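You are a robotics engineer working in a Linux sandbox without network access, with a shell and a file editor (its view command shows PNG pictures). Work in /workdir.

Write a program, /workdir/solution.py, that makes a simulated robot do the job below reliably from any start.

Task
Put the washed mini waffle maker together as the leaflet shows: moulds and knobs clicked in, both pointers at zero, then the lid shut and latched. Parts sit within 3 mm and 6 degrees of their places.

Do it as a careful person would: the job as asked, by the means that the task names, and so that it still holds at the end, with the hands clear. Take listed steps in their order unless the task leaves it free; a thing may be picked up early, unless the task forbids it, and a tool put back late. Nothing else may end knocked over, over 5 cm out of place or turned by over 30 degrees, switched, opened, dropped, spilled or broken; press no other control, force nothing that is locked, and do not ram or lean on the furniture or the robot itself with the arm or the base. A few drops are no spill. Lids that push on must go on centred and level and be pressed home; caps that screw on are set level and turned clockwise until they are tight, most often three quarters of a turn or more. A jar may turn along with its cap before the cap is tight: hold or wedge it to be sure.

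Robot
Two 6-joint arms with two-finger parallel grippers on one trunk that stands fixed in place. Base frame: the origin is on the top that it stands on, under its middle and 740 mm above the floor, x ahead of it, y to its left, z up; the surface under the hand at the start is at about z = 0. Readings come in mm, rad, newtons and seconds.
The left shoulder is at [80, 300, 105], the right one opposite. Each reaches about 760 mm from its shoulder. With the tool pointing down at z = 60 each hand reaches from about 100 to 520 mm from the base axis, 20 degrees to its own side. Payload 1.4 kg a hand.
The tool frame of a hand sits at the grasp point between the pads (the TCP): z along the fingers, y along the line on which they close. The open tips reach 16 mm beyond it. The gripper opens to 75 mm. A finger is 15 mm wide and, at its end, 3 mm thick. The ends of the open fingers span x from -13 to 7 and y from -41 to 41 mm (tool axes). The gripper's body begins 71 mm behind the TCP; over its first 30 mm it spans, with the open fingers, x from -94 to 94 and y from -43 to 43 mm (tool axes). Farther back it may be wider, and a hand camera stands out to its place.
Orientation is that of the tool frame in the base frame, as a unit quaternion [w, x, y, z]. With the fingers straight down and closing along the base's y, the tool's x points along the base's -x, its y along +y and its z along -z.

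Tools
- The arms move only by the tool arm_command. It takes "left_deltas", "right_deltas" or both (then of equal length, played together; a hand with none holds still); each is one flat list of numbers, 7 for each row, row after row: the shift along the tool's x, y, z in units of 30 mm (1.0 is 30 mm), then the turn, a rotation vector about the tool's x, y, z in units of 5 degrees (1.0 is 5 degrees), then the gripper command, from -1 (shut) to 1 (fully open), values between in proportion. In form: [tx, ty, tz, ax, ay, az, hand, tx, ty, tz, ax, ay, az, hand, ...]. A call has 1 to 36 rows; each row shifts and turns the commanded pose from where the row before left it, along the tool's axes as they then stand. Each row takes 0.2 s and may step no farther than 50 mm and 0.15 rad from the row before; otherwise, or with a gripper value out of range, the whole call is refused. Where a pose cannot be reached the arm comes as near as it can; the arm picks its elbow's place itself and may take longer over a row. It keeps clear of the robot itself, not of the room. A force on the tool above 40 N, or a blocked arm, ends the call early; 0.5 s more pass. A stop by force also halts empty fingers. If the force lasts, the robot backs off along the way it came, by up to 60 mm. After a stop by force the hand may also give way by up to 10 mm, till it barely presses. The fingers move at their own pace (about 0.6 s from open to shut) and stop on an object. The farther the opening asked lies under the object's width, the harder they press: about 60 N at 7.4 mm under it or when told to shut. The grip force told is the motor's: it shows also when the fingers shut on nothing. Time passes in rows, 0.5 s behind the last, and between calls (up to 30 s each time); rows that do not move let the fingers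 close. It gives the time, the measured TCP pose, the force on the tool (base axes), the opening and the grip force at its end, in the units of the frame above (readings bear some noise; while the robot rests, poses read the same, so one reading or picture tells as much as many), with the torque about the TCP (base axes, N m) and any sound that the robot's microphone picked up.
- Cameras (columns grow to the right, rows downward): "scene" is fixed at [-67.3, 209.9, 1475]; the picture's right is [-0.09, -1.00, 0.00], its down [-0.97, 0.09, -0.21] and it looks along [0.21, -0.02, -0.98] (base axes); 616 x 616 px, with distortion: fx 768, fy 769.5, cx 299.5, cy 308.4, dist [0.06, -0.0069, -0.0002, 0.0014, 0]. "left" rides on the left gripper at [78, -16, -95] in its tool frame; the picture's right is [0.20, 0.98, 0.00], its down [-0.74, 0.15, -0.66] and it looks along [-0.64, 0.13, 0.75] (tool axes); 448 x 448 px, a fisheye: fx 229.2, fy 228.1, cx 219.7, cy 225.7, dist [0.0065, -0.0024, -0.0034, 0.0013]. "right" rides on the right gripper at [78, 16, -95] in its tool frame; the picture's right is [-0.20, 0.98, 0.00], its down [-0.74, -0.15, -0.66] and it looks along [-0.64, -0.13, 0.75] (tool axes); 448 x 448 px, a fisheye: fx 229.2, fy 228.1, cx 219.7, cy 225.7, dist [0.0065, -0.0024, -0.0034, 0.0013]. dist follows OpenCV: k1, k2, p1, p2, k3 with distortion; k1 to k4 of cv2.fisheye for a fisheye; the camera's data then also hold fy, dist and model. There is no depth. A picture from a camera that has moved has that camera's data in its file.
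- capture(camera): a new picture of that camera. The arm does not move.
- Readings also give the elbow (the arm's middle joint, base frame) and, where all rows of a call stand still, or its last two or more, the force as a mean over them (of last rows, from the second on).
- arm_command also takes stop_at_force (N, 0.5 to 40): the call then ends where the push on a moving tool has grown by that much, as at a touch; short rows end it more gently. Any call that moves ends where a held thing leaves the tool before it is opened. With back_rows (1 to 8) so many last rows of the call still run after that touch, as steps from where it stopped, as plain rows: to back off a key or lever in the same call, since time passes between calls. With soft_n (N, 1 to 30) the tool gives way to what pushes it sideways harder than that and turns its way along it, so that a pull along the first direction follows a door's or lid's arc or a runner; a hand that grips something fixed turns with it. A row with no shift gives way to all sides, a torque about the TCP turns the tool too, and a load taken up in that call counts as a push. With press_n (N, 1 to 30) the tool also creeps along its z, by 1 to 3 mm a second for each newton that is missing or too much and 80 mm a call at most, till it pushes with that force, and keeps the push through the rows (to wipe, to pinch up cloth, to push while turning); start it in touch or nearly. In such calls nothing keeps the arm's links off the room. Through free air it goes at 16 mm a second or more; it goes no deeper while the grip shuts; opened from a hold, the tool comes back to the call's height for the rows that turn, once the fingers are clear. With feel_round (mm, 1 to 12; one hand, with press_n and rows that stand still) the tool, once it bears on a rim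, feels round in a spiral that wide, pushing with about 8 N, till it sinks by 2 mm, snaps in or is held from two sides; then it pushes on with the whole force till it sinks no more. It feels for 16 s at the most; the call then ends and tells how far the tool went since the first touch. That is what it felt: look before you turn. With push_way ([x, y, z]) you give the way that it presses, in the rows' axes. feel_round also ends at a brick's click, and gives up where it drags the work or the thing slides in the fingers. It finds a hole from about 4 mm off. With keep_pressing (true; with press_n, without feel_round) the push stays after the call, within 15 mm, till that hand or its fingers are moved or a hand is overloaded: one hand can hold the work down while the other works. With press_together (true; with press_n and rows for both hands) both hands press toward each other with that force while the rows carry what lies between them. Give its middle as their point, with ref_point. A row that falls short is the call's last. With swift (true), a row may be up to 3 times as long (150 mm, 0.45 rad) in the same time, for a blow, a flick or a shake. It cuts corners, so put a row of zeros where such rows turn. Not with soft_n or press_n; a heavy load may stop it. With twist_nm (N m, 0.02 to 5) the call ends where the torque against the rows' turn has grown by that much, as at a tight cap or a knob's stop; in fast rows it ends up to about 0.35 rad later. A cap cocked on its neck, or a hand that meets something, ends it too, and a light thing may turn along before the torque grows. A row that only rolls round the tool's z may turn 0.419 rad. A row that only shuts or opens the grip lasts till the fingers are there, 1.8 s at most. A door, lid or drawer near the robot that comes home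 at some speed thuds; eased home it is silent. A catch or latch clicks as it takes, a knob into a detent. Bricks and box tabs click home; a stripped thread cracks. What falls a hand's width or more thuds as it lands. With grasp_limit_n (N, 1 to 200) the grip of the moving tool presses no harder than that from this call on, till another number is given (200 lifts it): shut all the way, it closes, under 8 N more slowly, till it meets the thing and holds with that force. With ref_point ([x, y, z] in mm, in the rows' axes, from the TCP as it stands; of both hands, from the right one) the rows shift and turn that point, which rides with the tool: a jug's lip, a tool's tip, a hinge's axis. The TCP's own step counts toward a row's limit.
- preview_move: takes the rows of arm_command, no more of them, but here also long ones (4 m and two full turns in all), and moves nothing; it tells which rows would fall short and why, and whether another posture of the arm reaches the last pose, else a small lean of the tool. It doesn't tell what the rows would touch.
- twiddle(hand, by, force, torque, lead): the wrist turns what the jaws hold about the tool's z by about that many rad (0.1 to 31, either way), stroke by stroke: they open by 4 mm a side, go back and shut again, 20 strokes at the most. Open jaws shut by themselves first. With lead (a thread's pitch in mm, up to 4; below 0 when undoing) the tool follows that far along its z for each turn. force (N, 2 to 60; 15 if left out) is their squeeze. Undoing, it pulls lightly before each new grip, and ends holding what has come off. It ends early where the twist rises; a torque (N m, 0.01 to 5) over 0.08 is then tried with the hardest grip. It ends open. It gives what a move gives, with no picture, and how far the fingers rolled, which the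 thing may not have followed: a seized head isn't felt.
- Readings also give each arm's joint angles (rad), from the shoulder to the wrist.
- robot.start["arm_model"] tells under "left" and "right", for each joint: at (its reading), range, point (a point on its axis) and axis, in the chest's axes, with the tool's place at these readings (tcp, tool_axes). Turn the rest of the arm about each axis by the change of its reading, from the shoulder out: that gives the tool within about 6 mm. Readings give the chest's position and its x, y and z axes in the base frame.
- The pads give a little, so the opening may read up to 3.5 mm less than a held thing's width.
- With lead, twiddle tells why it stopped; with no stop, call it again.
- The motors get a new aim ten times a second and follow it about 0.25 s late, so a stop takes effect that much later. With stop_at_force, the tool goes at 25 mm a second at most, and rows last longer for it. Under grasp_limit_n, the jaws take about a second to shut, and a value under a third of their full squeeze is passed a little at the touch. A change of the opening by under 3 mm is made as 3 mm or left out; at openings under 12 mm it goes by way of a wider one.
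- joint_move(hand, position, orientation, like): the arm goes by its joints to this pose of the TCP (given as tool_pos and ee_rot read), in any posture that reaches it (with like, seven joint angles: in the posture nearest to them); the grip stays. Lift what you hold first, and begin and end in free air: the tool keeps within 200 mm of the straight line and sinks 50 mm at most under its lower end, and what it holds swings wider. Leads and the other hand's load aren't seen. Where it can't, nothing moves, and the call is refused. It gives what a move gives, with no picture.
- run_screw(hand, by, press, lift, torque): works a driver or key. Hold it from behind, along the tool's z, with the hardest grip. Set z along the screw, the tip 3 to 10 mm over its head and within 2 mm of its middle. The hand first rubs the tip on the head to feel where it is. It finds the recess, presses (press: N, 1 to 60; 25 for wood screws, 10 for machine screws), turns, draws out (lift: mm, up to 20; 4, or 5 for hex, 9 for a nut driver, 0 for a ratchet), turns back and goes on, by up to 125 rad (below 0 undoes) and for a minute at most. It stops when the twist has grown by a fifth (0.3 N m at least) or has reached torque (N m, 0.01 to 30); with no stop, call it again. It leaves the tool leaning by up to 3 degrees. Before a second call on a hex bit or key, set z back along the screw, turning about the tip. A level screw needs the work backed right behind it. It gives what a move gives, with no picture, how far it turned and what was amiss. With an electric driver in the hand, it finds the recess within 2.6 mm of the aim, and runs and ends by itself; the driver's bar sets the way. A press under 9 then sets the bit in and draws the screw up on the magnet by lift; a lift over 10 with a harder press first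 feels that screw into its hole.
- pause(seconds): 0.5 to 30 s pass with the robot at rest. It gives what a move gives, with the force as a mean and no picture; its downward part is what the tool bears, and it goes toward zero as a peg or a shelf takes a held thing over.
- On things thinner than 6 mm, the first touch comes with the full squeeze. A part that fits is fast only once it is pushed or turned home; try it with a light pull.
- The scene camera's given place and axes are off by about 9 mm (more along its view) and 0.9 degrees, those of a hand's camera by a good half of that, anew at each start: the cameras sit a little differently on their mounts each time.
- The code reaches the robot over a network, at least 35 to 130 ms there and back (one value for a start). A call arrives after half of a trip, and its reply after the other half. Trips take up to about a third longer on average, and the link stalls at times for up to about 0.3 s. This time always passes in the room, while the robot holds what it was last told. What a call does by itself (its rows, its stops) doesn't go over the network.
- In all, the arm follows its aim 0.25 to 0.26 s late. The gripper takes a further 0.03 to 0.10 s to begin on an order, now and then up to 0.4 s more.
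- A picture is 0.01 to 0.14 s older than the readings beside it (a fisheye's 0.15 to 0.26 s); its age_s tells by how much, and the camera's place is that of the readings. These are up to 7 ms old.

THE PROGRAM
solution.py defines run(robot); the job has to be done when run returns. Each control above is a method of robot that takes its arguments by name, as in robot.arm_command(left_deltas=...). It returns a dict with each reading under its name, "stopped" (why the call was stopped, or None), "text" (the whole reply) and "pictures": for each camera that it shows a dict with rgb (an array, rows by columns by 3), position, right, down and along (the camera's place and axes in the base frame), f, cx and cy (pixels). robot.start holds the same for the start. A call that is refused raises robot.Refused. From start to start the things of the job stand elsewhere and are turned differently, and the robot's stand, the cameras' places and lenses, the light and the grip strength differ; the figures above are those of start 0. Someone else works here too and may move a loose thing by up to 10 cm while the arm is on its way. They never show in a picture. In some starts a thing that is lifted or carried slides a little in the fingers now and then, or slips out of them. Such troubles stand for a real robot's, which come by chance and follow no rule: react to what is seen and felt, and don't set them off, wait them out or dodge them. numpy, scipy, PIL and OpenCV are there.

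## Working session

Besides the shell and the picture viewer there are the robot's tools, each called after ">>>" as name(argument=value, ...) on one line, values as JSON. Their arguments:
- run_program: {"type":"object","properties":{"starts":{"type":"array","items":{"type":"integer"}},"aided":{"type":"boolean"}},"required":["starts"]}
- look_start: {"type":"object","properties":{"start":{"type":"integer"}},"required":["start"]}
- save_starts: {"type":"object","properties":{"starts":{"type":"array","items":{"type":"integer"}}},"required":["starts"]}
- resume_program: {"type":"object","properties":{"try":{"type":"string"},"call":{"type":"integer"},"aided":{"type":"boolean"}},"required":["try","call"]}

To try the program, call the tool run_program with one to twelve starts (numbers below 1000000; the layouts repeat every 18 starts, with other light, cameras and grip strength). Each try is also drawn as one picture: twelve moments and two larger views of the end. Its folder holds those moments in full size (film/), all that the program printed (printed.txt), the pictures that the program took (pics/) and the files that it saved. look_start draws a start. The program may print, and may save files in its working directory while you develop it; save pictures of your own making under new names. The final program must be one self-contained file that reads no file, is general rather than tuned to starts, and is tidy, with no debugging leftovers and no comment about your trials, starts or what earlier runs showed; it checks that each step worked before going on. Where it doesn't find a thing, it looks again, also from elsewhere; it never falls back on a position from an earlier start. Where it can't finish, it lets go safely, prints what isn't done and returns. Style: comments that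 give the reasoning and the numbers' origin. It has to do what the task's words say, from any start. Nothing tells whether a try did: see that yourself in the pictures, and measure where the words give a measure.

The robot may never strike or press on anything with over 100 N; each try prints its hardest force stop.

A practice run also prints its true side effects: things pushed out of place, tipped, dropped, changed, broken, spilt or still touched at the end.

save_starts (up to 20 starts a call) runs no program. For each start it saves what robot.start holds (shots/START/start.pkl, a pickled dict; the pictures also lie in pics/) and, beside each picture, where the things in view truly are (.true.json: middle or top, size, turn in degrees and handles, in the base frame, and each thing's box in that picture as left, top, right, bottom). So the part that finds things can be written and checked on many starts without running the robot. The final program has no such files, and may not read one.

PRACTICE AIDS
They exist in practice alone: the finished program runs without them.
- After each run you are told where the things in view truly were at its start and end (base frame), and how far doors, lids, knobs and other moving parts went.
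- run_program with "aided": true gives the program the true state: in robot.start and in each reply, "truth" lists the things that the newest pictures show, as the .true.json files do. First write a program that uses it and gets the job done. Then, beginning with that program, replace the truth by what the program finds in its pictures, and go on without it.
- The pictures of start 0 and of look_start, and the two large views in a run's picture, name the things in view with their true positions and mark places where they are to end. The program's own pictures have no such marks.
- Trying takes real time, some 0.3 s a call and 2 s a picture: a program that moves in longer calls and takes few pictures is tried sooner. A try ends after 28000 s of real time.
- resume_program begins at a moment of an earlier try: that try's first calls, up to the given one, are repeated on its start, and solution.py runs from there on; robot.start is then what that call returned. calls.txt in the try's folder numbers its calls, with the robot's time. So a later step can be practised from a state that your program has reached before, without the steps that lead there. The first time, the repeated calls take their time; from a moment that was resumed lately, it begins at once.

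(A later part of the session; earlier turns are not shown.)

```bash
cd /workdir && ls -la . dev
```

```text
.:
total 40
drwxr-xr-x  8 agent agent 4096 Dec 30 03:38 .
drwxr-xr-x 22 root  root  4096 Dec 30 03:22 ..
drwxr-xr-x  3 agent agent 4096 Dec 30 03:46 dev
drwxr-xr-x  2 agent agent 4096 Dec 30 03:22 pics
drwxr-xr-x 12 agent agent 4096 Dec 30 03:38 runs
drwxr-xr-x 20 agent agent 4096 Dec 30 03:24 shots
-rw-r--r--  1 agent agent 2040 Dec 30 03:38 solution.py
drwxr-xr-x  3 agent agent 4096 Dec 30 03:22 start0
drwxr-xr-x  2 agent agent 4096 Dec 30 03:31 v

dev:
total 57784
drwxr-xr-x 3 agent agent     4096 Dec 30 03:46 .
drwxr-xr-x 8 agent agent     4096 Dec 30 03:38 ..
drwxr-xr-x 2 agent agent     4096 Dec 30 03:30 __pycache__
-rw-r--r-- 1 agent agent 58990369 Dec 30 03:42 a1.pkl
-rw-r--r-- 1 agent agent    38443 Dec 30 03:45 a2.pkl
-rw-r--r-- 1 agent agent     1759 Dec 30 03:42 aba.py
-rw-r--r-- 1 agent agent     1204 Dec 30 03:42 aba2.py
-rw-r--r-- 1 agent agent     3069 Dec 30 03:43 aba3.py
-rw-r--r-- 1 agent agent     1828 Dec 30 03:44 aba4.py
-rw-r--r-- 1 agent agent     1007 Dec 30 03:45 aba5.py
-rw-r--r-- 1 agent agent     3137 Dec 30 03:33 ba.py
-rw-r--r-- 1 agent agent     2259 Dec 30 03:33 ba2.py
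-rw-r--r-- 1 agent agent     2228 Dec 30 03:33 c0.pkl
-rw-r--r-- 1 agent agent     2737 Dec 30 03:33 c1.pkl
-rw-r--r-- 1 agent agent      720 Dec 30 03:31 crop.py
-rw-r--r-- 1 agent agent     2373 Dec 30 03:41 edge.py
-rw-r--r-- 1 agent agent     4820 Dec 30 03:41 g1.pkl
-rw-r--r-- 1 agent agent     4438 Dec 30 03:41 gba.py
-rw-r--r-- 1 agent agent     2567 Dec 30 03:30 kin.py
-rw-r--r-- 1 agent agent      617 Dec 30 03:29 m.py
-rw-r--r-- 1 agent agent      755 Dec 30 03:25 mont.py
-rw-r--r-- 1 agent agent      834 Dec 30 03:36 plot.py
-rw-r--r-- 1 agent agent      999 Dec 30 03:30 t1.py
-rw-r--r-- 1 agent agent     1680 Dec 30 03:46 t10.py
-rw-r--r-- 1 agent agent      308 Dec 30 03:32 t2.py
-rw-r--r-- 1 agent agent      813 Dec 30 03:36 t3.py
-rw-r--r-- 1 agent agent      413 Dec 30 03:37 t4.py
-rw-r--r-- 1 agent agent      685 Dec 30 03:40 t5.py
-rw-r--r-- 1 agent agent      931 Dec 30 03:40 t6.py
-rw-r--r-- 1 agent agent     1409 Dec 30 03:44 t7.py
-rw-r--r-- 1 agent agent      537 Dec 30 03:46 t8.py
-rw-r--r-- 1 agent agent     3865 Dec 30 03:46 t9.py
-rw-r--r-- 1 agent agent     2125 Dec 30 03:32 vis.py
```

```bash
cd /workdir && cat dev/kin.py dev/vis.py dev/edge.py
```

```text
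import numpy as np, cv2
from scipy.spatial.transform import Rotation as Ro
DOWN=np.diag([-1.,1,-1])
def rot(v):
    return cv2.Rodrigues(np.asarray(v,float).reshape(3,1))[0]
def logr(R):
    return Ro.from_matrix(R).as_rotvec()
def rz(d): return rot([0,0,np.radians(d)])
def ry(d): return rot([0,np.radians(d),0])
def rx(d): return rot([np.radians(d),0,0])
def T(R=np.eye(3),p=(0,0,0)):
    M=np.eye(4);M[:3,:3]=R;M[:3,3]=p;return M
def inv(M): return T(M[:3,:3].T,-M[:3,:3].T@M[:3,3])
def pose(r,h):
    w,x,y,z=r[h+'_ee_rot']
    return T(Ro.from_quat([x,y,z,w]).as_matrix(),r[h+'_tool_pos'])
def ori(yaw,pitch,roll=0):
    return rz(yaw)@ry(-pitch)@DOWN@rz(roll)
J=[0,1,3,4,5,6]
class Kin:
    def __init__(s,start,h):
        m=start['arm_model'][h]
        s.at=np.array(m['at'])[J]; s.lim=np.array(m['range'])[J]
        c=np.array([0,0,105.])
        s.pt=np.array(m['point'])[J]+c; s.ax=np.array(m['axis'])[J]; s.ax/=np.linalg.norm(s.ax,axis=1)[:,None]
        u,_,vt=np.linalg.svd(np.array(m['tool_axes']).T)
        s.M=T(u@vt,np.array(m['tcp'])+c)
    def fk(s,q,jac=False):
        R=np.eye(3);p=np.zeros(3);A=np.zeros((6,3));P=np.zeros((6,3))
        for i in range(6):
            A[i]=R@s.ax[i];P[i]=R@s.pt[i]+p
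            R=R@rot(s.ax[i]*(q[i]-s.at[i]));p=P[i]-R@s.pt[i]
        M=T(R,p)@s.M
        if jac: return M,np.vstack([np.cross(A,M[:3,3]-P).T,A.T]),P
        return M
    def ik(s,M,q0=None):
        q=s.at.copy() if q0 is None else np.array(q0,float)
        W=np.array([1,1,1,200,200,200.])
        for it in range(40):
            F,Jm,_=s.fk(q,True)
            e=np.r_[M[:3,3]-F[:3,3],cv2.Rodrigues(M[:3,:3]@F[:3,:3].T)[0].ravel()]*W
            if np.abs(e).max()<0.01: return q
            Jw=Jm*W[:,None]
            d=np.linalg.solve(Jw.T@Jw+4*np.eye(6),Jw.T@e)
            q=q+d*min(1,0.4/np.abs(d).max())
            q[2]=max(q[2],0.3)
        return None
    def ok(s,q,m=0.04): return q is not None and (q>s.lim[:,0]+m).all() and (q<s.lim[:,1]-m).all()
def rows(M0,M1,g,step=30,ast=0.12):
    p0,R0,p1,R1=M0[:3,3],M0[:3,:3],M1[:3,3],M1[:3,:3]
    rv=logr(R0.T@R1)
    n=max(1,int(np.ceil(max(np.linalg.norm(p1-p0)/step,np.linalg.norm(rv)/ast))))
    out=[];R=R0
    for i in range(n):
        out+=list(R.T@(p1-p0)/n/30)+list(np.degrees(rv)/n/5)+[g]
        R=R@rot(rv/n)
    return [float(v) for v in out]
def quat(R):
    x,y,z,w=Ro.from_matrix(R).as_quat(); return [float(w),float(x),float(y),float(z)]
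def campose(p):
    u,_,vt=np.linalg.svd(np.array([p['right'],p['down'],p['along']]).T)
    return T(u@vt,p['position'])
from kin import *
from scipy.ndimage import map_coordinates
def project(pic,C,P):
    Q=(np.asarray(P,float)-C[:3,3])@C[:3,:3]
    k=pic['dist']
    if pic['model']=='fisheye':
        r=np.hypot(Q[...,0],Q[...,1])+1e-9; th=np.arctan2(r,Q[...,2]); t2=th*th
        s=th*(1+t2*(k[0]+t2*(k[1]+t2*(k[2]+t2*k[3]))))/r
        x,y=Q[...,0]*s,Q[...,1]*s
    else:
        a,b=Q[...,0]/Q[...,2],Q[...,1]/Q[...,2]; r2=a*a+b*b; s=1+r2*(k[0]+r2*(k[1]+r2*k[4]))
        x,y=a*s+2*k[2]*a*b+k[3]*(r2+2*a*a),b*s+k[2]*(r2+2*b*b)+2*k[3]*a*b
    return np.stack([pic['f']*x+pic['cx'],pic['fy']*y+pic['cy']],-1)
def ray(pic,C,uv):
    uv=np.asarray(uv,float); x=(uv[...,0]-pic['cx'])/pic['f'];y=(uv[...,1]-pic['cy'])/pic['fy']; k=pic['dist']
    if pic['model']=='fisheye':
        d=np.hypot(x,y)+1e-9; th=d.copy()
        for _ in range(6):
            t2=th*th; th=d/(1+t2*(k[0]+t2*(k[1]+t2*(k[2]+t2*k[3]))))
        v=np.stack([x/d*np.sin(th),y/d*np.sin(th),np.cos(th)],-1)
    else:
        p=cv2.undistortPoints(np.stack([x,y],-1).reshape(-1,1,2),np.eye(3),np.array(k)).reshape(uv.shape)
        v=np.concatenate([p,np.ones(p.shape[:-1]+(1,))],-1)
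    return v@C[:3,:3].T
def onplane(pic,C,uv,z):
    v=ray(pic,C,uv); return C[:3,3]+v*((z-C[2,3])/v[...,2:3])
def ortho(pic,C,x0,x1,y0,y1,z,res):
    X,Y=np.meshgrid(np.arange(x1,x0,-res),np.arange(y1,y0,-res),indexing='ij')
    uv=project(pic,C,np.stack([X,Y,np.full_like(X,z)],-1)).astype(np.float32)
    return cv2.remap(pic['rgb'],uv[...,0],uv[...,1],cv2.INTER_CUBIC)
def grid(im,x1,y1,res,step=20):
    im=np.ascontiguousarray((255*(im/255.)**0.7).astype(np.uint8))
    for x in range(int(x1//step*step),int(x1-im.shape[0]*res),-step):
        r=int((x1-x)/res); cv2.line(im,(0,r),(8,r),(0,255,255)); cv2.putText(im,str(x),(10,r+4),0,0.35,(0,255,255))
        for y in range(int(y1//step*step),int(y1-im.shape[1]*res),-step): cv2.circle(im,(int((y1-y)/res),r),1,(0,255,0),-1)
    for y in range(int(y1//step*step),int(y1-im.shape[1]*res),-step):
        c=int((y1-y)/res); cv2.putText(im,str(y),(c-10,12),0,0.35,(0,255,255))
    return im
def save(f,im): cv2.imwrite(f,im[...,::-1])
from vis import *
from scipy.ndimage import gaussian_filter1d
# a mark: point(3), tangent(3), face normal(3), kind (0 dark line, 1 step: darker on the normal's side.. see below), half length, group
def seg(a,b,n,kind,grp,L=9.0,trim=2.0):
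    a,b=np.array(a,float),np.array(b,float); d=np.linalg.norm(b-a); t=(b-a)/d
    k=max(1,int(round((d-2*trim)/L))); s=trim+(np.arange(k)+.5)*(d-2*trim)/k
    return [np.r_[a+t*x,t,n,kind,(d-2*trim)/k/2,grp] for x in s]
def rect(cx,cy,z,hx,hy,sg,kind,grp,**k):
    o=[]
    for s in (1,-1):
        o+=seg([cx+s*hx,cy-hy,z],[cx+s*hx,cy+hy,z],[s*sg,0,0],kind,grp,**k)
        o+=seg([cx-hx,cy+s*hy,z],[cx+hx,cy+s*hy,z],[0,s*sg,0],kind,grp,**k)
    return o
def ring(cx,cy,z,r,sg,kind,grp,n=14):
    return [np.r_[cx+r*np.cos(a),cy+r*np.sin(a),z,-np.sin(a),np.cos(a),0,sg*np.cos(a),sg*np.sin(a),0,kind,1.5,grp] for a in (np.arange(n)+.5)*2*np.pi/n]
def loggray(pic):
    return pic['rgb'].astype(np.float32).mean(2)
def samp(img,uv):
    sh=uv.shape[:-1]; u=uv.reshape(sh[0],-1,2).astype(np.float32)
    return cv2.remap(img,u[...,0],u[...,1],cv2.INTER_CUBIC,borderMode=cv2.BORDER_REPLICATE).reshape(sh)
def profiles(pic,img,C,M,R,ds=0.5):
    P,t=M[:,:3],M[:,3:6]
    uv=project(pic,C,P[:,None]+t[:,None]*M[:,10,None,None]*np.linspace(-.8,.8,5)[None,:,None])
    d=uv[:,4]-uv[:,0]; n=np.stack([-d[:,1],d[:,0]],1); n/=np.linalg.norm(n,axis=1)[:,None]+1e-9
    side=project(pic,C,P+M[:,6:9]*.5)-uv[:,2]; n*=np.where((side*n).sum(1)<0,-1,1)[:,None]
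    s=np.arange(-R,R+1e-6,ds)
    pr=samp(img,uv[:,:,None]+n[:,None,None]*s[None,None,:,None]).mean(1)
    return uv[:,2],n,s,pr
def measure(pic,img,C,M,R,sig=0.8):
    uv,n,s,pr=profiles(pic,img,C,M,R+3)
    d1=gaussian_filter1d(pr,sig/.5,order=1,axis=1)*2*sig; d2=gaussian_filter1d(pr,sig/.5,order=2,axis=1)*4*sig*sig
    lv=gaussian_filter1d(pr,6,axis=1)+10
    k=M[:,9][:,None]
    r=np.where(k==0,d2-0.5*np.abs(d1),np.where(k==2,np.abs(d1),d1*k))
    r0=np.where(k==0,d2,r); r=r/lv
    pk=np.zeros_like(r,bool); pk[:,1:-1]=(r0[:,1:-1]>=r0[:,:-2])&(r0[:,1:-1]>r0[:,2:])
    w=np.where(pk&(np.abs(s)<=R),r*np.exp(-0.5*(s/R)**2),0); i=w.argmax(1).clip(1,len(s)-2); j=np.arange(len(M))
    a,b,c=r0[j,i-1],r0[j,i],r0[j,i+1]; off=s[i]+.5*np.clip(.5*(a-c)/np.minimum(a-2*b+c,-1e-9),-1,1)
    return uv+n*off[:,None],n,np.where(w[j,i]>0,r[j,i],0),off
def step6(x): return T(rot(x[3:]),x[:3])
```

```bash
cd /workdir && cat dev/ba.py dev/aba.py dev/gba.py solution.py
```

```text
import pickle,sys; sys.path.insert(0,'dev')
from edge import *
from scipy.optimize import least_squares
np.set_printoptions(precision=2,suppress=True,linewidth=170)
D=dict(px=34.,py=35.,pi=28.,po=31.,tx=84.,tix=12.,tiy=35.,tox=15.,toy=38.,cx=84.,cy=60.,ci=14.,co=17.,ly=-187.,lx=0.,lz=0.,lt=0.,pn=-103.,pf=-152.,pw=76.,pz=-2.)
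Z=30.
def model(d):
    o=[]
    for sx in (-1,1):
        for sy in (-1,1):
            o+=rect(sx*d['px'],sy*d['py'],Z,d['pi'],d['pi'],-1,0,0,L=d['pi']/3.2)+rect(sx*d['px'],sy*d['py'],Z,d['po'],d['po'],1,0,0,L=d['po']/3.2)
            l=rect(sx*d['px']+d['lx'],sy*d['py']+d['ly'],Z+d['lz'],d['pi'],d['pi'],-1,0,1,L=d['pi']/3.2)+rect(sx*d['px']+d['lx'],sy*d['py']+d['ly'],Z+d['lz'],d['po'],d['po'],1,0,1,L=d['po']/3.2)
            for m in l: m[2]+=(m[1]-d['ly'])*d['lt']/100
            o+=l
            o+=ring(sx*d['cx'],sy*d['cy'],Z,d['ci'],-1,0,2)+ring(sx*d['cx'],sy*d['cy'],Z,d['co'],1,0,2)
        o+=rect(sx*d['tx'],0,Z,d['tix'],d['tiy'],-1,0,3,L=10.5)+rect(sx*d['tx'],0,Z,d['tox'],d['toy'],1,0,3,L=11.5)
    return np.array(o)
def gmask(pics):
    st=np.array([p['rgb'].mean(2) for p in pics]); m=(np.percentile(st,85,axis=0)<62).astype(np.uint8)
    return cv2.dilate(cv2.morphologyEx(m,cv2.MORPH_CLOSE,np.ones((9,9))),np.ones((9,9)))>0
def vis(pic,C,M,mask):
    v=C[:3,3]-M[:,:3]; dist=np.linalg.norm(v,axis=1); uv=project(pic,C,M[:,:3])
    ok=(np.hypot(uv[:,0]-224,uv[:,1]-224)<250)&(uv>4).all(1)&(uv<443).all(1)
    ui=uv.round().astype(int).clip(0,447); ok&=~mask[ui[:,1],ui[:,0]]
    return ok&((M[:,9]!=0)|((v*M[:,6:9]).sum(1)/dist*230/dist*2.5>0.45))
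def fit(pic,C,M,mask,Rs=(6,4,3,2,1.5)):
    img=loggray(pic)
    for R in Rs:
        m=M[vis(pic,C,M,mask)]; q,n,st,off=measure(pic,img,C,m,R,max(.8,R/5)); w=np.minimum(st/0.04,1)
        f=lambda x:((project(pic,C@step6(x),m[:,:3])-q)*n).sum(1)*w
        r=least_squares(f,np.zeros(6),loss='cauchy',f_scale=R/5,x_scale=[1,1,1,.01,.01,.01]); C=C@step6(r.x)
    good=(np.abs(r.fun)<0.6*w)&(w>.5)
    return C,good.mean(),good.sum()
def draw(pic,C,M,mask,k=2):
    im=cv2.resize((255*(pic['rgb']/255.)**.7).astype(np.uint8),None,fx=k,fy=k,interpolation=cv2.INTER_CUBIC)
    for u in project(pic,C,M[vis(pic,C,M,mask),:3]): cv2.circle(im,tuple((((u+.5)*k-.5)*16).astype(int)),16,(0,255,0),-1,cv2.LINE_AA,4)
    return im[::-1,::-1]
if __name__=='__main__':
    L=pickle.load(open('runs/004_start1/log.pkl','rb')); pics=[l[2]['pictures']['left'] for l in L]; mask=gmask(pics)
    W=T(rz(8),[385,391,0])@T(rz(-3.5),[29,7,0]); M=model(D); out={}
    rng=np.random.default_rng(0)
    for i in range(7,len(pics)):
        if i==19: continue
        C0=inv(W)@campose(pics[i]); best=None
        for k in range(30):
            C,fr,n=fit(pics[i],T(rz(rng.normal()*2),rng.normal(size=3)*[5,5,3])@C0,M,mask,(8,5,3,2))
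            if best is None or n>best[2]: best=(C,fr,n)
            if fr>0.6: break
        out[i]=best[0]; print(i,k,best[1:],best[0][:3,3]-C0[:3,3],np.degrees(logr(best[0][:3,:3]@C0[:3,:3].T)),flush=True)
    pickle.dump(out,open('dev/c0.pkl','wb'))
    save('v/a.png',np.hstack([draw(pics[i],out[i],M,mask) for i in (7,10)]))
import sys,glob; sys.path.insert(0,'dev')
from ba import *
import gba
D.update(px=35,py=35,pi=27.35,po=30.05,tx=84,tix=11.35,tiy=34.45,tox=14,toy=37.05,cx=84,cy=57.8,ci=13.4,co=15.9,ly=-183.3,lx=.5,lz=-.8,lt=0)
E,Xs=pickle.load(open('dev/g1.pkl','rb')); M=model(D)
def fmask(p,X,w):
    m=np.zeros((448,448),np.uint8)
    for s in (1,-1):
        P=np.array([[7,0,17],[7,3,17],[-3,0,17],[-3,3,17],[7,27,-60],[-55,27,-60],[-55,0,-40],[7,0,-70],[7,27,-72]],float); P[:,1]=s*(P[:,1]+w/2)
        cv2.fillConvexPoly(m,cv2.convexHull(project(p,X,P).astype(np.int32)),1)
    m[330:]=1
    return cv2.dilate(m,np.ones((7,7)))>0
if __name__=='__main__':
  out={}; rng=np.random.default_rng(0)
  for f in sorted(glob.glob('runs/006_start*/log.pkl')):
    L=pickle.load(open(f,'rb')); s=int(f.split('start')[1].split('/')[0]); K=Kin(L['start'],'left'); X=Xs[(s,'left')]
    mk=[t for t in L['start']['truth'] if 'maker' in t['name']][0]
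    W=T(rz(mk['yaw']+90),[mk['centre'][0],mk['centre'][1],0])@T(p=[25,-3,0]); o=[]; corr=np.eye(4)
    for tag,h,qc,r,p in L['log']:
        if h!='left': continue
        q=K.ik(pose(r,h),qc); C0=inv(W)@K.fk(q)@corr@X; mask=fmask(p,X,r['left_gripper_width']); best=None
        if vis(p,C0,M,mask).sum()<70: continue
        for k in range(60):
            C,fr,n=fit(p,T(rz(rng.normal()*2),rng.normal(size=3)*[6,6,3])@C0@T(rot(rng.normal(size=3)*.02)),M,mask,(10,6,3,2))
            if best is None or n>best[2]: best=(C,fr,n)
            if fr>0.75: break
        print(s,tag,k,round(best[1],2),best[2],end=' | ',flush=True)
        if best[1]>.62:
            o.append((q,qc,best[0],p,mask,r))
            if len(o)==1: corr=inv(K.fk(q))@W@best[0]@inv(X)
    out[s]=(K,X,W,o); print()
  pickle.dump(out,open('dev/a1.pkl','wb'))
import pickle,sys,glob; sys.path.insert(0,'dev')
from edge import *
from scipy.optimize import least_squares
from scipy.sparse import lil_matrix
np.set_printoptions(precision=2,suppress=True,linewidth=170)
X0=T(rot(np.radians([-34.4,-28.0,74.8])),[78,-16,-95.5])
MIR=np.diag([1,-1,1,1.]); FL=np.diag([-1,1,1,1.])
def mount0(h): return X0 if h=='left' else MIR@X0@FL
log,pics=pickle.load(open('runs/005_start1/log.pkl','rb')); p0=pics[0][1]['pictures']['left']
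def hit(uv,ax,val,s):
    v=ray(p0,X0,447-np.array(uv,float)); o=X0[:3,3]-[0,s*37.5,0]; return o+v*(val-o[ax])/v[ax]
# lines: side, a, b, normal
LN=[(1,hit((90,114),0,3,1),hit((99,138),0,3,1),(0,1,0)),(1,hit((104,147),0,3.5,1),hit((149,207),0,4,1),(0,1,0)),(1,hit((154,215),0,4,1),hit((163,234),0,4,1),(0,1,0)),
 (1,hit((183.5,121),1,0,1),hit((174.5,219),1,0,1),(0,-1,0)),(1,hit((190,115),0,1,1),hit((217,114),0,1,1),(0,0,1)),
 (-1,hit((391,163),0,5,-1),hit((322,230),0,5,-1),(0,-1,0)),(-1,hit((316,237),0,5,-1),hit((298,255),0,4.5,-1),(0,-1,0)),
 (-1,hit((313,122),1,0,-1),hit((294,238),1,0,-1),(0,1,0)),(-1,hit((392,149),2,-62,-1),hit((368,112),2,-66,-1),(0,-1,-.3))]
NS=[3,8,3,9,3,8,3,9,4]
E0=np.array([[l[1],l[2]] for l in LN])
def marks(E,w,h):
    o=[]
    for i,(l,e) in enumerate(zip(LN,E)):
        if i==7 and w<44: continue
        if i in(3,7) and w<8: continue
        if i==4 and w<55: continue
        if i==8 and w<44: continue
        d=np.linalg.norm(e[1]-e[0])
        for k in range(NS[i]):
            o.append(np.r_[e[0]+(e[1]-e[0])*(k+.5)/NS[i]+[0,l[0]*w/2,0],(e[1]-e[0])/d,l[3],1,d/NS[i]/2,i])
    o=np.array(o)
    if h=='right': o[:,[1,4,7]]*=-1
    return o
sets={}
sets[(1,'left')]=[(c['pictures']['left'],r['left_gripper_width']) for r,c in pics]
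for f in sorted(glob.glob('runs/006_start*/log.pkl')):
    D=pickle.load(open(f,'rb')); s=int(f.split('start')[1].split('/')[0])
    for tag,h,q,r,p in D['log']:
        if tag=='table' or r[h+'_gripper_width']<60: sets.setdefault((s,h),[]).append((p,r[h+'_gripper_width']))
for s in range(18):
    st=pickle.load(open(f'shots/{s}/start.pkl','rb'))
    sets.setdefault((s,'right'),[]).append((st['pictures']['right'],75.))
def fitmount(E,S,h,X,Rs):
    for R in Rs:
        obs=[]
        for p,w in S:
            m=marks(E,w,h); q,n,st,off=measure(p,loggray(p),X,m,R,max(.8,R/8)); obs.append((p,m,q,n,np.minimum(st/.15,1)))
        def f(x):
            Y=X@step6(x); d=inv(mount0(h))@Y
            return np.concatenate([((project(p,Y,m[:,:3])-q)*n).sum(1)*w for p,m,q,n,w in obs]+[d[:3,3]/10,logr(d[:3,:3])*60])
        r=least_squares(f,np.zeros(6),loss='cauchy',f_scale=R/4,x_scale=[1,1,1,.01,.01,.01]); X=X@step6(r.x)
    return X,np.median(np.abs(r.fun))
if __name__=='__main__':
    E=E0.copy(); Xs={}
    for k,S in sets.items():
        Xs[k],e=fitmount(E,S,k[1],mount0(k[1]),(25,15,8,4,3))
    keys=list(sets)
    for R in (4,3,2,2):
        obs=[]
        for j,k in enumerate(keys):
            for p,w in sets[k]:
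                m=marks(E,w,k[1]); q,n,st,off=measure(p,loggray(p),Xs[k],m,R); wt=np.minimum(st/.15,1)
                f=lambda P,X:((project(p,X,P)-q)*n).sum(1)*wt
                r0=f(m[:,:3],Xs[k]); Jm=np.zeros((len(m),E.size+6*len(keys)))
                for a in range(E.size):
                    e=E.copy(); e.ravel()[a]+=.01; Jm[:,a]=(f(marks(e,w,k[1])[:,:3],Xs[k])-r0)/.01
                for a in range(6): Jm[:,E.size+6*j+a]=(f(m[:,:3],Xs[k]@step6(np.eye(6)[a]*1e-4))-r0)/1e-4
                obs.append((r0,Jm))
        r0=np.concatenate([o[0] for o in obs]); Jm=np.vstack([o[1] for o in obs])
        pr=np.r_[(E-E0).ravel(),np.concatenate([(lambda d:np.r_[d[:3,3],logr(d[:3,:3])])(inv(mount0(k[1]))@Xs[k]) for k in keys])]
        pw=np.r_[np.full(E.size,1/15),np.tile([1/3,1/3,1/3,150,150,150],len(keys))]*.5
        x=np.zeros(len(pr))
        for it in range(8):
            w=1/(1+((r0+Jm@x)/(R/5))**2); x=-np.linalg.solve(Jm.T@(Jm*w[:,None])+np.diag(pw**2),Jm.T@(w*r0)+pw**2*pr)
        E=E+x[:E.size].reshape(E.shape)
        for j,k in enumerate(keys): Xs[k]=Xs[k]@step6(x[E.size+6*j:][:6])
        print(R,np.median(np.abs(r0+Jm@x)))
    for l,e in zip(LN,E): print(l[0],e.ravel())
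    dd=[]
    for k in keys:
        d=Xs[k]@inv(mount0(k[1])); dd.append(np.r_[Xs[k][:3,3]-mount0(k[1])[:3,3],np.degrees(logr(d[:3,:3]))])
        if len(sets[k])>1: print(k,dd[-1])
    print(np.mean(dd,0),np.std(dd,0))
    pickle.dump((E,Xs),open('dev/g1.pkl','wb'))
import sys,time,pickle; sys.path.insert(0,'/workdir/dev')
from kin import *
np.set_printoptions(precision=1,suppress=True,linewidth=160)
def run(robot):
    s=robot.start; K={h:Kin(s,h) for h in('left','right')}; log=[]; C={}; Q={}
    mk=[t for t in s['truth'] if 'maker' in t['name']][0]
    W=T(rz(mk['yaw']+90),[mk['centre'][0],mk['centre'][1],0])@T(p=[25,0,0]); psi=mk['yaw']+90
    for h,y in(('left',300),('right',-300)):
        C[h]=T(ori(0,10),[380,y,140]); Q[h]=K[h].ik(C[h])
        robot.joint_move(hand=h,position=list(C[h][:3,3]),orientation=quat(C[h][:3,:3]))
    def go(h,p,yaw,pit,g=1.0,tag='',roll=0):
        q=K[h].ik(T(ori(yaw,pit,roll),p),Q[h])
        if not K[h].ok(q,.08): print('skip',p,yaw,pit); return
        n=int(np.ceil(max(np.abs(q-Q[h]).max()/.09,1))); rw=[]
        for i in range(1,n+1):
            M=K[h].fk(Q[h]+(q-Q[h])*i/n); rw+=rows(C[h],M,g,48,0.145); C[h]=M
        Q[h]=q; rw+=[0,0,0,0,0,0,g]*2
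        for i in range(0,len(rw),252): r=robot.arm_command(**{h+'_deltas':rw[i:i+252]})
        if r['stopped'] or 'reach' in r['text']: print(r['text'])
        log.append((tag,h,q,r,robot.capture(camera=h)['pictures'][h]))
    w=lambda x,y,z:(W@[x,y,z,1])[:3]
    for p,y,pit,g in [((0,0,150),0,15,1),((-70,-90,130),0,5,.5),((-120,0,110),25,0,0),((-40,-180,110),-10,5,-.5),((-40,-200,100),50,5,-1),((30,-35,90),0,20,1),((-60,-30,120),-70,5,.5),((-60,-60,120),85,5,0),((20,-150,180),10,30,1)]:
        go('left',w(*p),psi+y,pit,g,'maker')
    for p,y,pit,g in [((260,380,130),40,0,1),((260,250,130),-30,0,1),((230,100,130),-50,0,1),((380,60,130),-40,5,1),((520,20,150),-30,35,1),((250,-10,90),-60,0,0),((330,80,70),-30,0,-1)]:
        go('left',p,y,pit,g,'table')
    go('left',(250,450,140),40,5,1,'table')
    sc=robot.capture(camera='scene')
    for p,y,pit,g in [((300,-200,130),30,0,1),((330,-100,130),50,0,0),((430,-100,130),30,15,-1),((520,-60,130),30,30,1),((250,-50,100),60,0,.5)]:
        go('right',p,y,pit,g,'table')
    pickle.dump(dict(start=s,log=log,scene=sc),open('log.pkl','wb'))
```

View /workdir/start0/pics/000_scene.png

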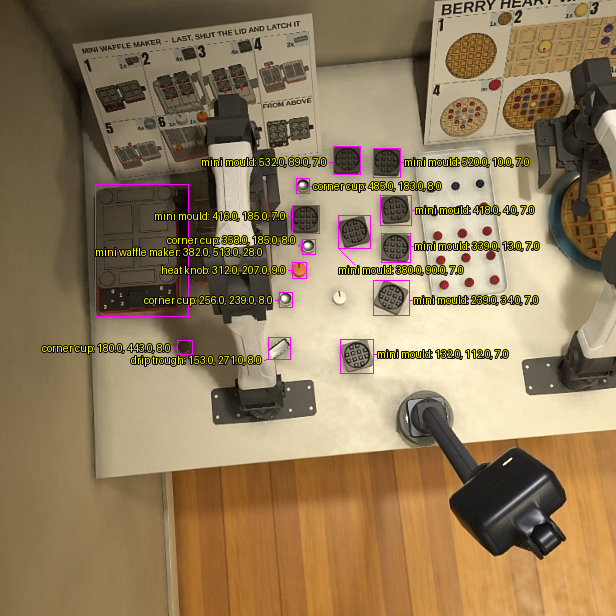

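```bash
cd /workdir && cat dev/aba3.py dev/aba4.py; python -c "
import pickle
L=pickle.load(open('runs/006_start0/log.pkl','rb'))
for t in L['start']['truth']: print(t)
print(L['log'][0][3]['text'])
print(L['start']['arm_model']['left'])
"
```

```text
import sys; sys.path.insert(0,'dev')
from ba import *
out=pickle.load(open('dev/a1.pkl','rb'))
def grav(K,q):
    M,Jm,P=K.fk(q,True); A=Jm[3:].T
    pts=[((P[1]+P[2])/2,1.2,1),((P[2]+P[3])/2,1.0,2),(P[4],.5,3),((M@[-40,0,-110,1])[:3],.9,5)]
    return np.array([sum(A[i]@np.cross(c-P[i],[0,0,-9.81e-3*m]) for c,m,j in pts if j>=i) for i in range(6)])
# linear model: residual twist (world, at TCP) = sum of columns
def twist(R,p,at): # columns for a rigid motion of frame (R,p)
    return np.vstack([np.hstack([R,np.cross(R.T,at-p).T]),np.hstack([np.zeros((3,3)),R])])
rowsA=[]
for s,(K,X,W,o) in out.items():
    W=W@T(p=[-4,3,10])
    off=np.zeros(6)
    for it in range(2):
        rr=[]
        for q,qc,C,*_ in o:
            F,Jm,P=K.fk(q+off,True); Mt=W@C@inv(X); e=np.r_[Mt[:3,3]-F[:3,3],logr(Mt[:3,:3]@F[:3,:3].T)]
            rr.append((e+Jm@off,Jm,F,q,qc,grav(K,q),P))
        if it==0: off[5]=np.linalg.lstsq(np.vstack([r[1][3:] for r in rr]),np.concatenate([r[0][3:] for r in rr]),rcond=None)[0][5]
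    rowsA+=[(s,W)+r for r in rr]
Wt=np.array([1,1,1,170,170,170])
def solve(per,com):
    cols={};ent=[]
    for s,W,e,Jm,F,q,qc,g,P in rowsA:
        tw=twist(W[:3,:3],W[:3,3],F[:3,3]); d=F[:3,3]-W[:3,3]-[0,0,30]
        B=dict(off=Jm*.03,W=-tw[:,[0,1,5]]*[5,5,.01],z=-tw[:,[2]]*10,tilt=-tw[:,3:5]*.02,mount=twist(F[:3,:3],F[:3,3],F[:3,3])*[2,2,2,.02,.02,.02],
          scale=-np.r_[(F@[78,-16,-95,1])[:3]-W[:3,3]-[0,0,30],0,0,0][:,None]*.01,back=Jm*np.clip((qc-q)/.004,-1,1)*.005,comp=Jm*g/[1,5,3,.5,.3,.3]*.01,gs=Jm*np.clip(g/.05,-1,1)*.01,
          gain=Jm*(q-[0,.4,1.4,1.2,1.55,0])*.02,base=twist(np.eye(3),np.array([60,300,60.]),F[:3,3])[:,3:5]*.02,
          sag=np.r_[np.cross(np.cross((F@[-40,0,-110,1])[:3]-P[3],[0,0,-1])/100,F[:3,3]-P[3]),np.cross((F@[-40,0,-110,1])[:3]-P[3],[0,0,-1])/100][:,None]*.03)
        en=[]
        for k in per+com:
            key=(k,s if k in per else -1)
            if key not in cols: cols[key]=slice(sum(v.stop-v.start for v in cols.values()),sum(v.stop-v.start for v in cols.values())+B[k].shape[1])
            en.append((cols[key],B[k]))
        ent.append((e,en))
    n=max(v.stop for v in cols.values()); A=np.zeros((len(ent),6,n)); b=np.array([e for e,_ in ent])*Wt
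    for i,(e,en) in enumerate(ent):
        for sl,B in en: A[i][:,sl]=B*Wt[:,None]
    A=A.reshape(-1,n)/.5; b=b.ravel()/.5; w=np.ones(len(b))
    for it in range(5):
        H=A.T@(A*w[:,None])+np.eye(n); x=np.linalg.solve(H,A.T@(w*b)); r=b-A@x; w=1/(1+(r/3)**2)
    lev=(A@np.linalg.inv(H)*A).sum(1)*w; loo=(r/(1-lev)).reshape(-1,6)*.5
    print(per[2:],com,np.median(np.abs(loo),0)*1.48/[1,1,1,3,3,3]); return x,cols
solve(['off','W'],['z'])
solve(['off','W'],['z','back'])
for extra in ('tilt','mount','scale','comp','gs','gain','base','sag'):
    x,c=solve(['off','W'],['z','back',extra]); print('    ',x[c[(extra,-1)]])
for extra in ('tilt','mount','comp','gs','gain','base'):
    x,c=solve(['off','W',extra],['z','back'])
x,c=solve(['off','W'],['z','back','mount','scale','tilt','comp','gs'])
for k,v in c.items(): print(k,x[v])
import sys,glob; sys.path.insert(0,'dev')
from ba import *
from aba import fmask
out=pickle.load(open('dev/a1.pkl','rb'))
def mouldmarks(cam,W):
    c=(inv(W)@np.r_[cam,1])[:3]; o=[]
    for m in rect(0,0,14,27,27,1,1,0,trim=6,L=8.4):
        m=m.copy()
        if (c-m[:3])@m[6:9]>0: m[2]=0; m[11]=1
        o.append(m)
    for m in ring(0,0,14,24.2,1,1,2,20):
        v=c-m[:3]
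        if v@m[6:9]/np.linalg.norm(v)<-.15: o.append(m)
    o=np.array(o); o[:,:3]=o[:,:3]@W[:3,:3].T+W[:3,3]; o[:,3:6]=o[:,3:6]@W[:3,:3].T; o[:,6:9]=o[:,6:9]@W[:3,:3].T
    return o
data=[]
for s,(K,X,W,o) in out.items():
    L=pickle.load(open(f'runs/006_start{s}/log.pkl','rb'))
    def res(x):
        e=[]
        for (q,qc,C,*_) in o:
            E=inv(W@T(rz(x[6])@ry(1),x[7:10])@C@inv(X))@K.fk(q+x[:6]/100); e.append(np.r_[E[:3,3],np.degrees(logr(E[:3,:3]))*3])
        return np.r_[np.ravel(e),x[:6]/3,x[6]/1,x[7:9]/2,x[9]/1]
    x=least_squares(res,np.zeros(10)).x; tb=[]
    Ws=[T(rz(t['yaw']),[*t['centre'][:2],0]) for t in L['start']['truth'] if 'mould' in t['name']]
    rng=np.random.default_rng(0)
    for tag,h,qc,r,p in L['log']:
        if h!='left' or tag!='table': continue
        q=K.ik(pose(r,h),qc); C0=K.fk(q+x[:6]/100)@X; mask=fmask(p,X,r['left_gripper_width'])
        M=np.vstack([mouldmarks(C0[:3,3],w) for w in Ws if np.linalg.norm(w[:3,3]-C0[:3,3])<380] or [np.zeros((0,12))])
        if len(M)==0 or vis(p,C0,M,mask).sum()<70: continue
        best=max((fit(p,T(p=rng.normal(size=3)*[6,6,2]+[12,0,0])@C0,M,mask,(10,6,3,2,2)) for k in range(12)),key=lambda a:a[2])
        print(s,round(best[1],2),best[2],best[0][:3,3]-C0[:3,3],np.degrees(logr(best[0][:3,:3]@C0[:3,:3].T)))
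        if best[1]>.55: tb.append((q,qc,best[0]))
    data.append((s,K,X,W,[a[:3] for a in o],tb))
pickle.dump(data,open('dev/a2.pkl','wb'))
{'name': 'mini waffle maker', 'centre': [382.0, 513.0, 28.0], 'size': [177.0, 256.0, 55.0], 'yaw': -92.0, 'tilt': 0, 'foot_top_z': [0.0, 56.0]}
{'name': 'drip trough', 'centre': [260.0, 326.0, 8.0], 'size': [68.0, 22.0, 15.0], 'yaw': -91.0, 'tilt': 0, 'foot_top_z': [0.0, 15.0]}
{'name': 'drip trough', 'centre': [153.0, 271.0, 8.0], 'size': [68.0, 22.0, 15.0], 'yaw': -58.0, 'tilt': 0, 'foot_top_z': [0.0, 15.0]}
{'name': 'corner cup', 'centre': [180.0, 443.0, 8.0], 'size': [26.0, 26.0, 16.0], 'yaw': -62.0, 'tilt': 0, 'foot_top_z': [0.0, 16.0]}
{'name': 'corner cup', 'centre': [256.0, 239.0, 8.0], 'size': [26.0, 26.0, 16.0], 'yaw': -72.0, 'tilt': 0, 'foot_top_z': [0.0, 16.0]}
{'name': 'corner cup', 'centre': [358.0, 185.0, 8.0], 'size': [26.0, 26.0, 16.0], 'yaw': -87.0, 'tilt': 0, 'foot_top_z': [0.0, 16.0]}
{'name': 'corner cup', 'centre': [485.0, 183.0, 8.0], 'size': [26.0, 26.0, 16.0], 'yaw': -100.0, 'tilt': 0, 'foot_top_z': [0.0, 16.0]}
{'name': 'mini mould', 'centre': [132.0, 112.0, 7.0], 'size': [54.0, 54.0, 14.0], 'yaw': -80.0, 'tilt': 0, 'foot_top_z': [0.0, 14.0]}
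{'name': 'mini mould', 'centre': [239.0, 34.0, 7.0], 'size': [54.0, 54.0, 14.0], 'yaw': -120.0, 'tilt': 0, 'foot_top_z': [0.0, 14.0]}
{'name': 'mini mould', 'centre': [416.0, 185.0, 7.0], 'size': [54.0, 54.0, 14.0], 'yaw': -95.0, 'tilt': 0, 'foot_top_z': [0.0, 14.0]}
{'name': 'mini mould', 'centre': [339.0, 13.0, 7.0], 'size': [54.0, 54.0, 14.0], 'yaw': -100.0, 'tilt': 0, 'foot_top_z': [0.0, 14.0]}
{'name': 'mini mould', 'centre': [380.0, 90.0, 7.0], 'size': [54.0, 54.0, 14.0], 'yaw': -81.0, 'tilt': 0, 'foot_top_z': [0.0, 14.0]}
{'name': 'mini mould', 'centre': [418.0, 4.0, 7.0], 'size': [54.0, 54.0, 14.0], 'yaw': -90.0, 'tilt': 0, 'foot_top_z': [0.0, 14.0]}
{'name': 'mini mould', 'centre': [532.0, 89.0, 7.0], 'size': [54.0, 54.0, 14.0], 'yaw': -96.0, 'tilt': 0, 'foot_top_z': [0.0, 14.0]}
{'name': 'mini mould', 'centre': [520.0, 10.0, 7.0], 'size': [54.0, 54.0, 14.0], 'yaw': -98.0, 'tilt': 0, 'foot_top_z': [0.0, 14.0]}
{'name': 'heat knob', 'centre': [312.0, 207.0, 9.0], 'size': [27.0, 27.0, 18.0], 'yaw': -92.0, 'tilt': 0, 'foot_top_z': [0.0, 18.0]}
t: 4.2
left_tool_pos: [405.3, 514.7, 153.6]
left_ee_rot: [0.132, 0.008, 0.991, 0.008]
left_wrist_force: [-6.8, -3.9, -4.4]
left_mean force: [-6.04, -4.0, -4.12]
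left_ft_torque: [0.07, -0.02, 0.08]
left_gripper_width: 75.0
left_finger_force: 0.0
left_joint angles: [-0.552, 0.478, 0.0, 1.101, 1.328, 1.445, -0.553]
left_elbow: [180.1, 374.0, 339.1]
right_tool_pos: [379.1, -293.3, 141.0]
right_ee_rot: [0.08, 0.001, 0.997, 0.01]
right_wrist_force: [3.7, 1.9, 2.9]
right_mean force: [3.64, 0.87, 2.52]
right_ft_torque: [0.09, 0.1, -0.05]
right_gripper_width: 75.0
right_finger_force: 0.1
right_joint angles: [0.01, 0.202, 0.0, 1.524, 1.255, 1.553, 0.014]
right_elbow: [133.0, -299.1, 363.8]
left joints allow a turn about the tool's z of: [1.396, -2.793]
chest position: [-0.0, 0.2, 105.1]
chest axes: [[1.0, 0.0, 0.0], [0.0, 1.0, 0.0], [0.0, 0.0, 1.0]]
{'at': [0.01169, 0.43389, 0.0, 1.3343, 1.37654, 1.55073, 0.01815], 'range': [[-2.58309, 3.01942], [-1.53589, 2.05949], [0.0, 0.0], [0.03491, 3.05433], [-1.53589, 1.53589], [0.03491, 3.10669], [-2.05949, 2.05949]], 'point': [[60.0, 300.0, -40.9], [80.0, 299.7, 0.0], [80.0, 299.7, 0.0], [191.0, 298.4, 239.6], [443.0, 295.5, 250.4], [482.2, 295.1, 176.2], [442.6, 294.8, 141.1]], 'axis': [[0.0, 0.0, -1.0], [0.0117, 0.9999, 0.0], [0.0, 0.0, 0.0], [0.0117, 0.9999, 0.0], [0.0117, 0.9999, 0.0], [0.9999, -0.0117, -0.0031], [0.0033, 0.02, 0.9998]], 'slides': [False, False, False, False, False, False, False], 'tcp': [398.2, 291.9, 10.3], 'tool_axes': [[-1.0, -0.0065, 0.0035], [-0.0066, 0.9998, -0.02], [-0.0033, -0.02, -0.9998]]}
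```

```bash
cd /workdir && cat dev/m.py && python -c "
import pickle,cv2,numpy as np
L=pickle.load(open('runs/006_start0/log.pkl','rb'))
ims=[l[4]['rgb'][::-1,::-1,::-1] for l in L['log']]
print([ (l[0],l[1]) for l in L['log']])
sel=[0,1,5,8,9,11]
ims=[ims[i] for i in sel]
cv2.imwrite('v/a.png',np.vstack([np.hstack(ims[:3]),np.hstack(ims[3:])]))
"
```

```text
"""montage: m.py out cols scale [r] files..."""
import sys, numpy as np, cv2
out,cols,sc=sys.argv[1],int(sys.argv[2]),float(sys.argv[3]); fs=sys.argv[4:]
rot=fs[0]=='r'
if rot: fs=fs[1:]
ims=[]
for f in fs:
    i=cv2.imread(f)
    if rot and 'scene' not in f: i=i[::-1,::-1]
    i=cv2.resize(i,(int(448*sc),int(448*sc*i.shape[0]/i.shape[1])),interpolation=cv2.INTER_CUBIC if sc>1 else cv2.INTER_AREA)
    cv2.putText(i,f.split('/')[-1][:-4],(2,12),0,0.45,(0,255,255),1)
    ims.append(i)
while len(ims)%cols: ims.append(ims[0]*0)
cv2.imwrite(out,np.vstack([np.hstack(ims[i:i+cols]) for i in range(0,len(ims),cols)]))
[('maker', 'left'), ('maker', 'left'), ('maker', 'left'), ('maker', 'left'), ('maker', 'left'), ('maker', 'left'), ('maker', 'left'), ('maker', 'left'), ('maker', 'left'), ('table', 'left'), ('table', 'left'), ('table', 'left'), ('table', 'left'), ('table', 'left'), ('table', 'left'), ('table', 'left'), ('table', 'right'), ('table', 'right'), ('table', 'right'), ('table', 'right'), ('table', 'right')]
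```

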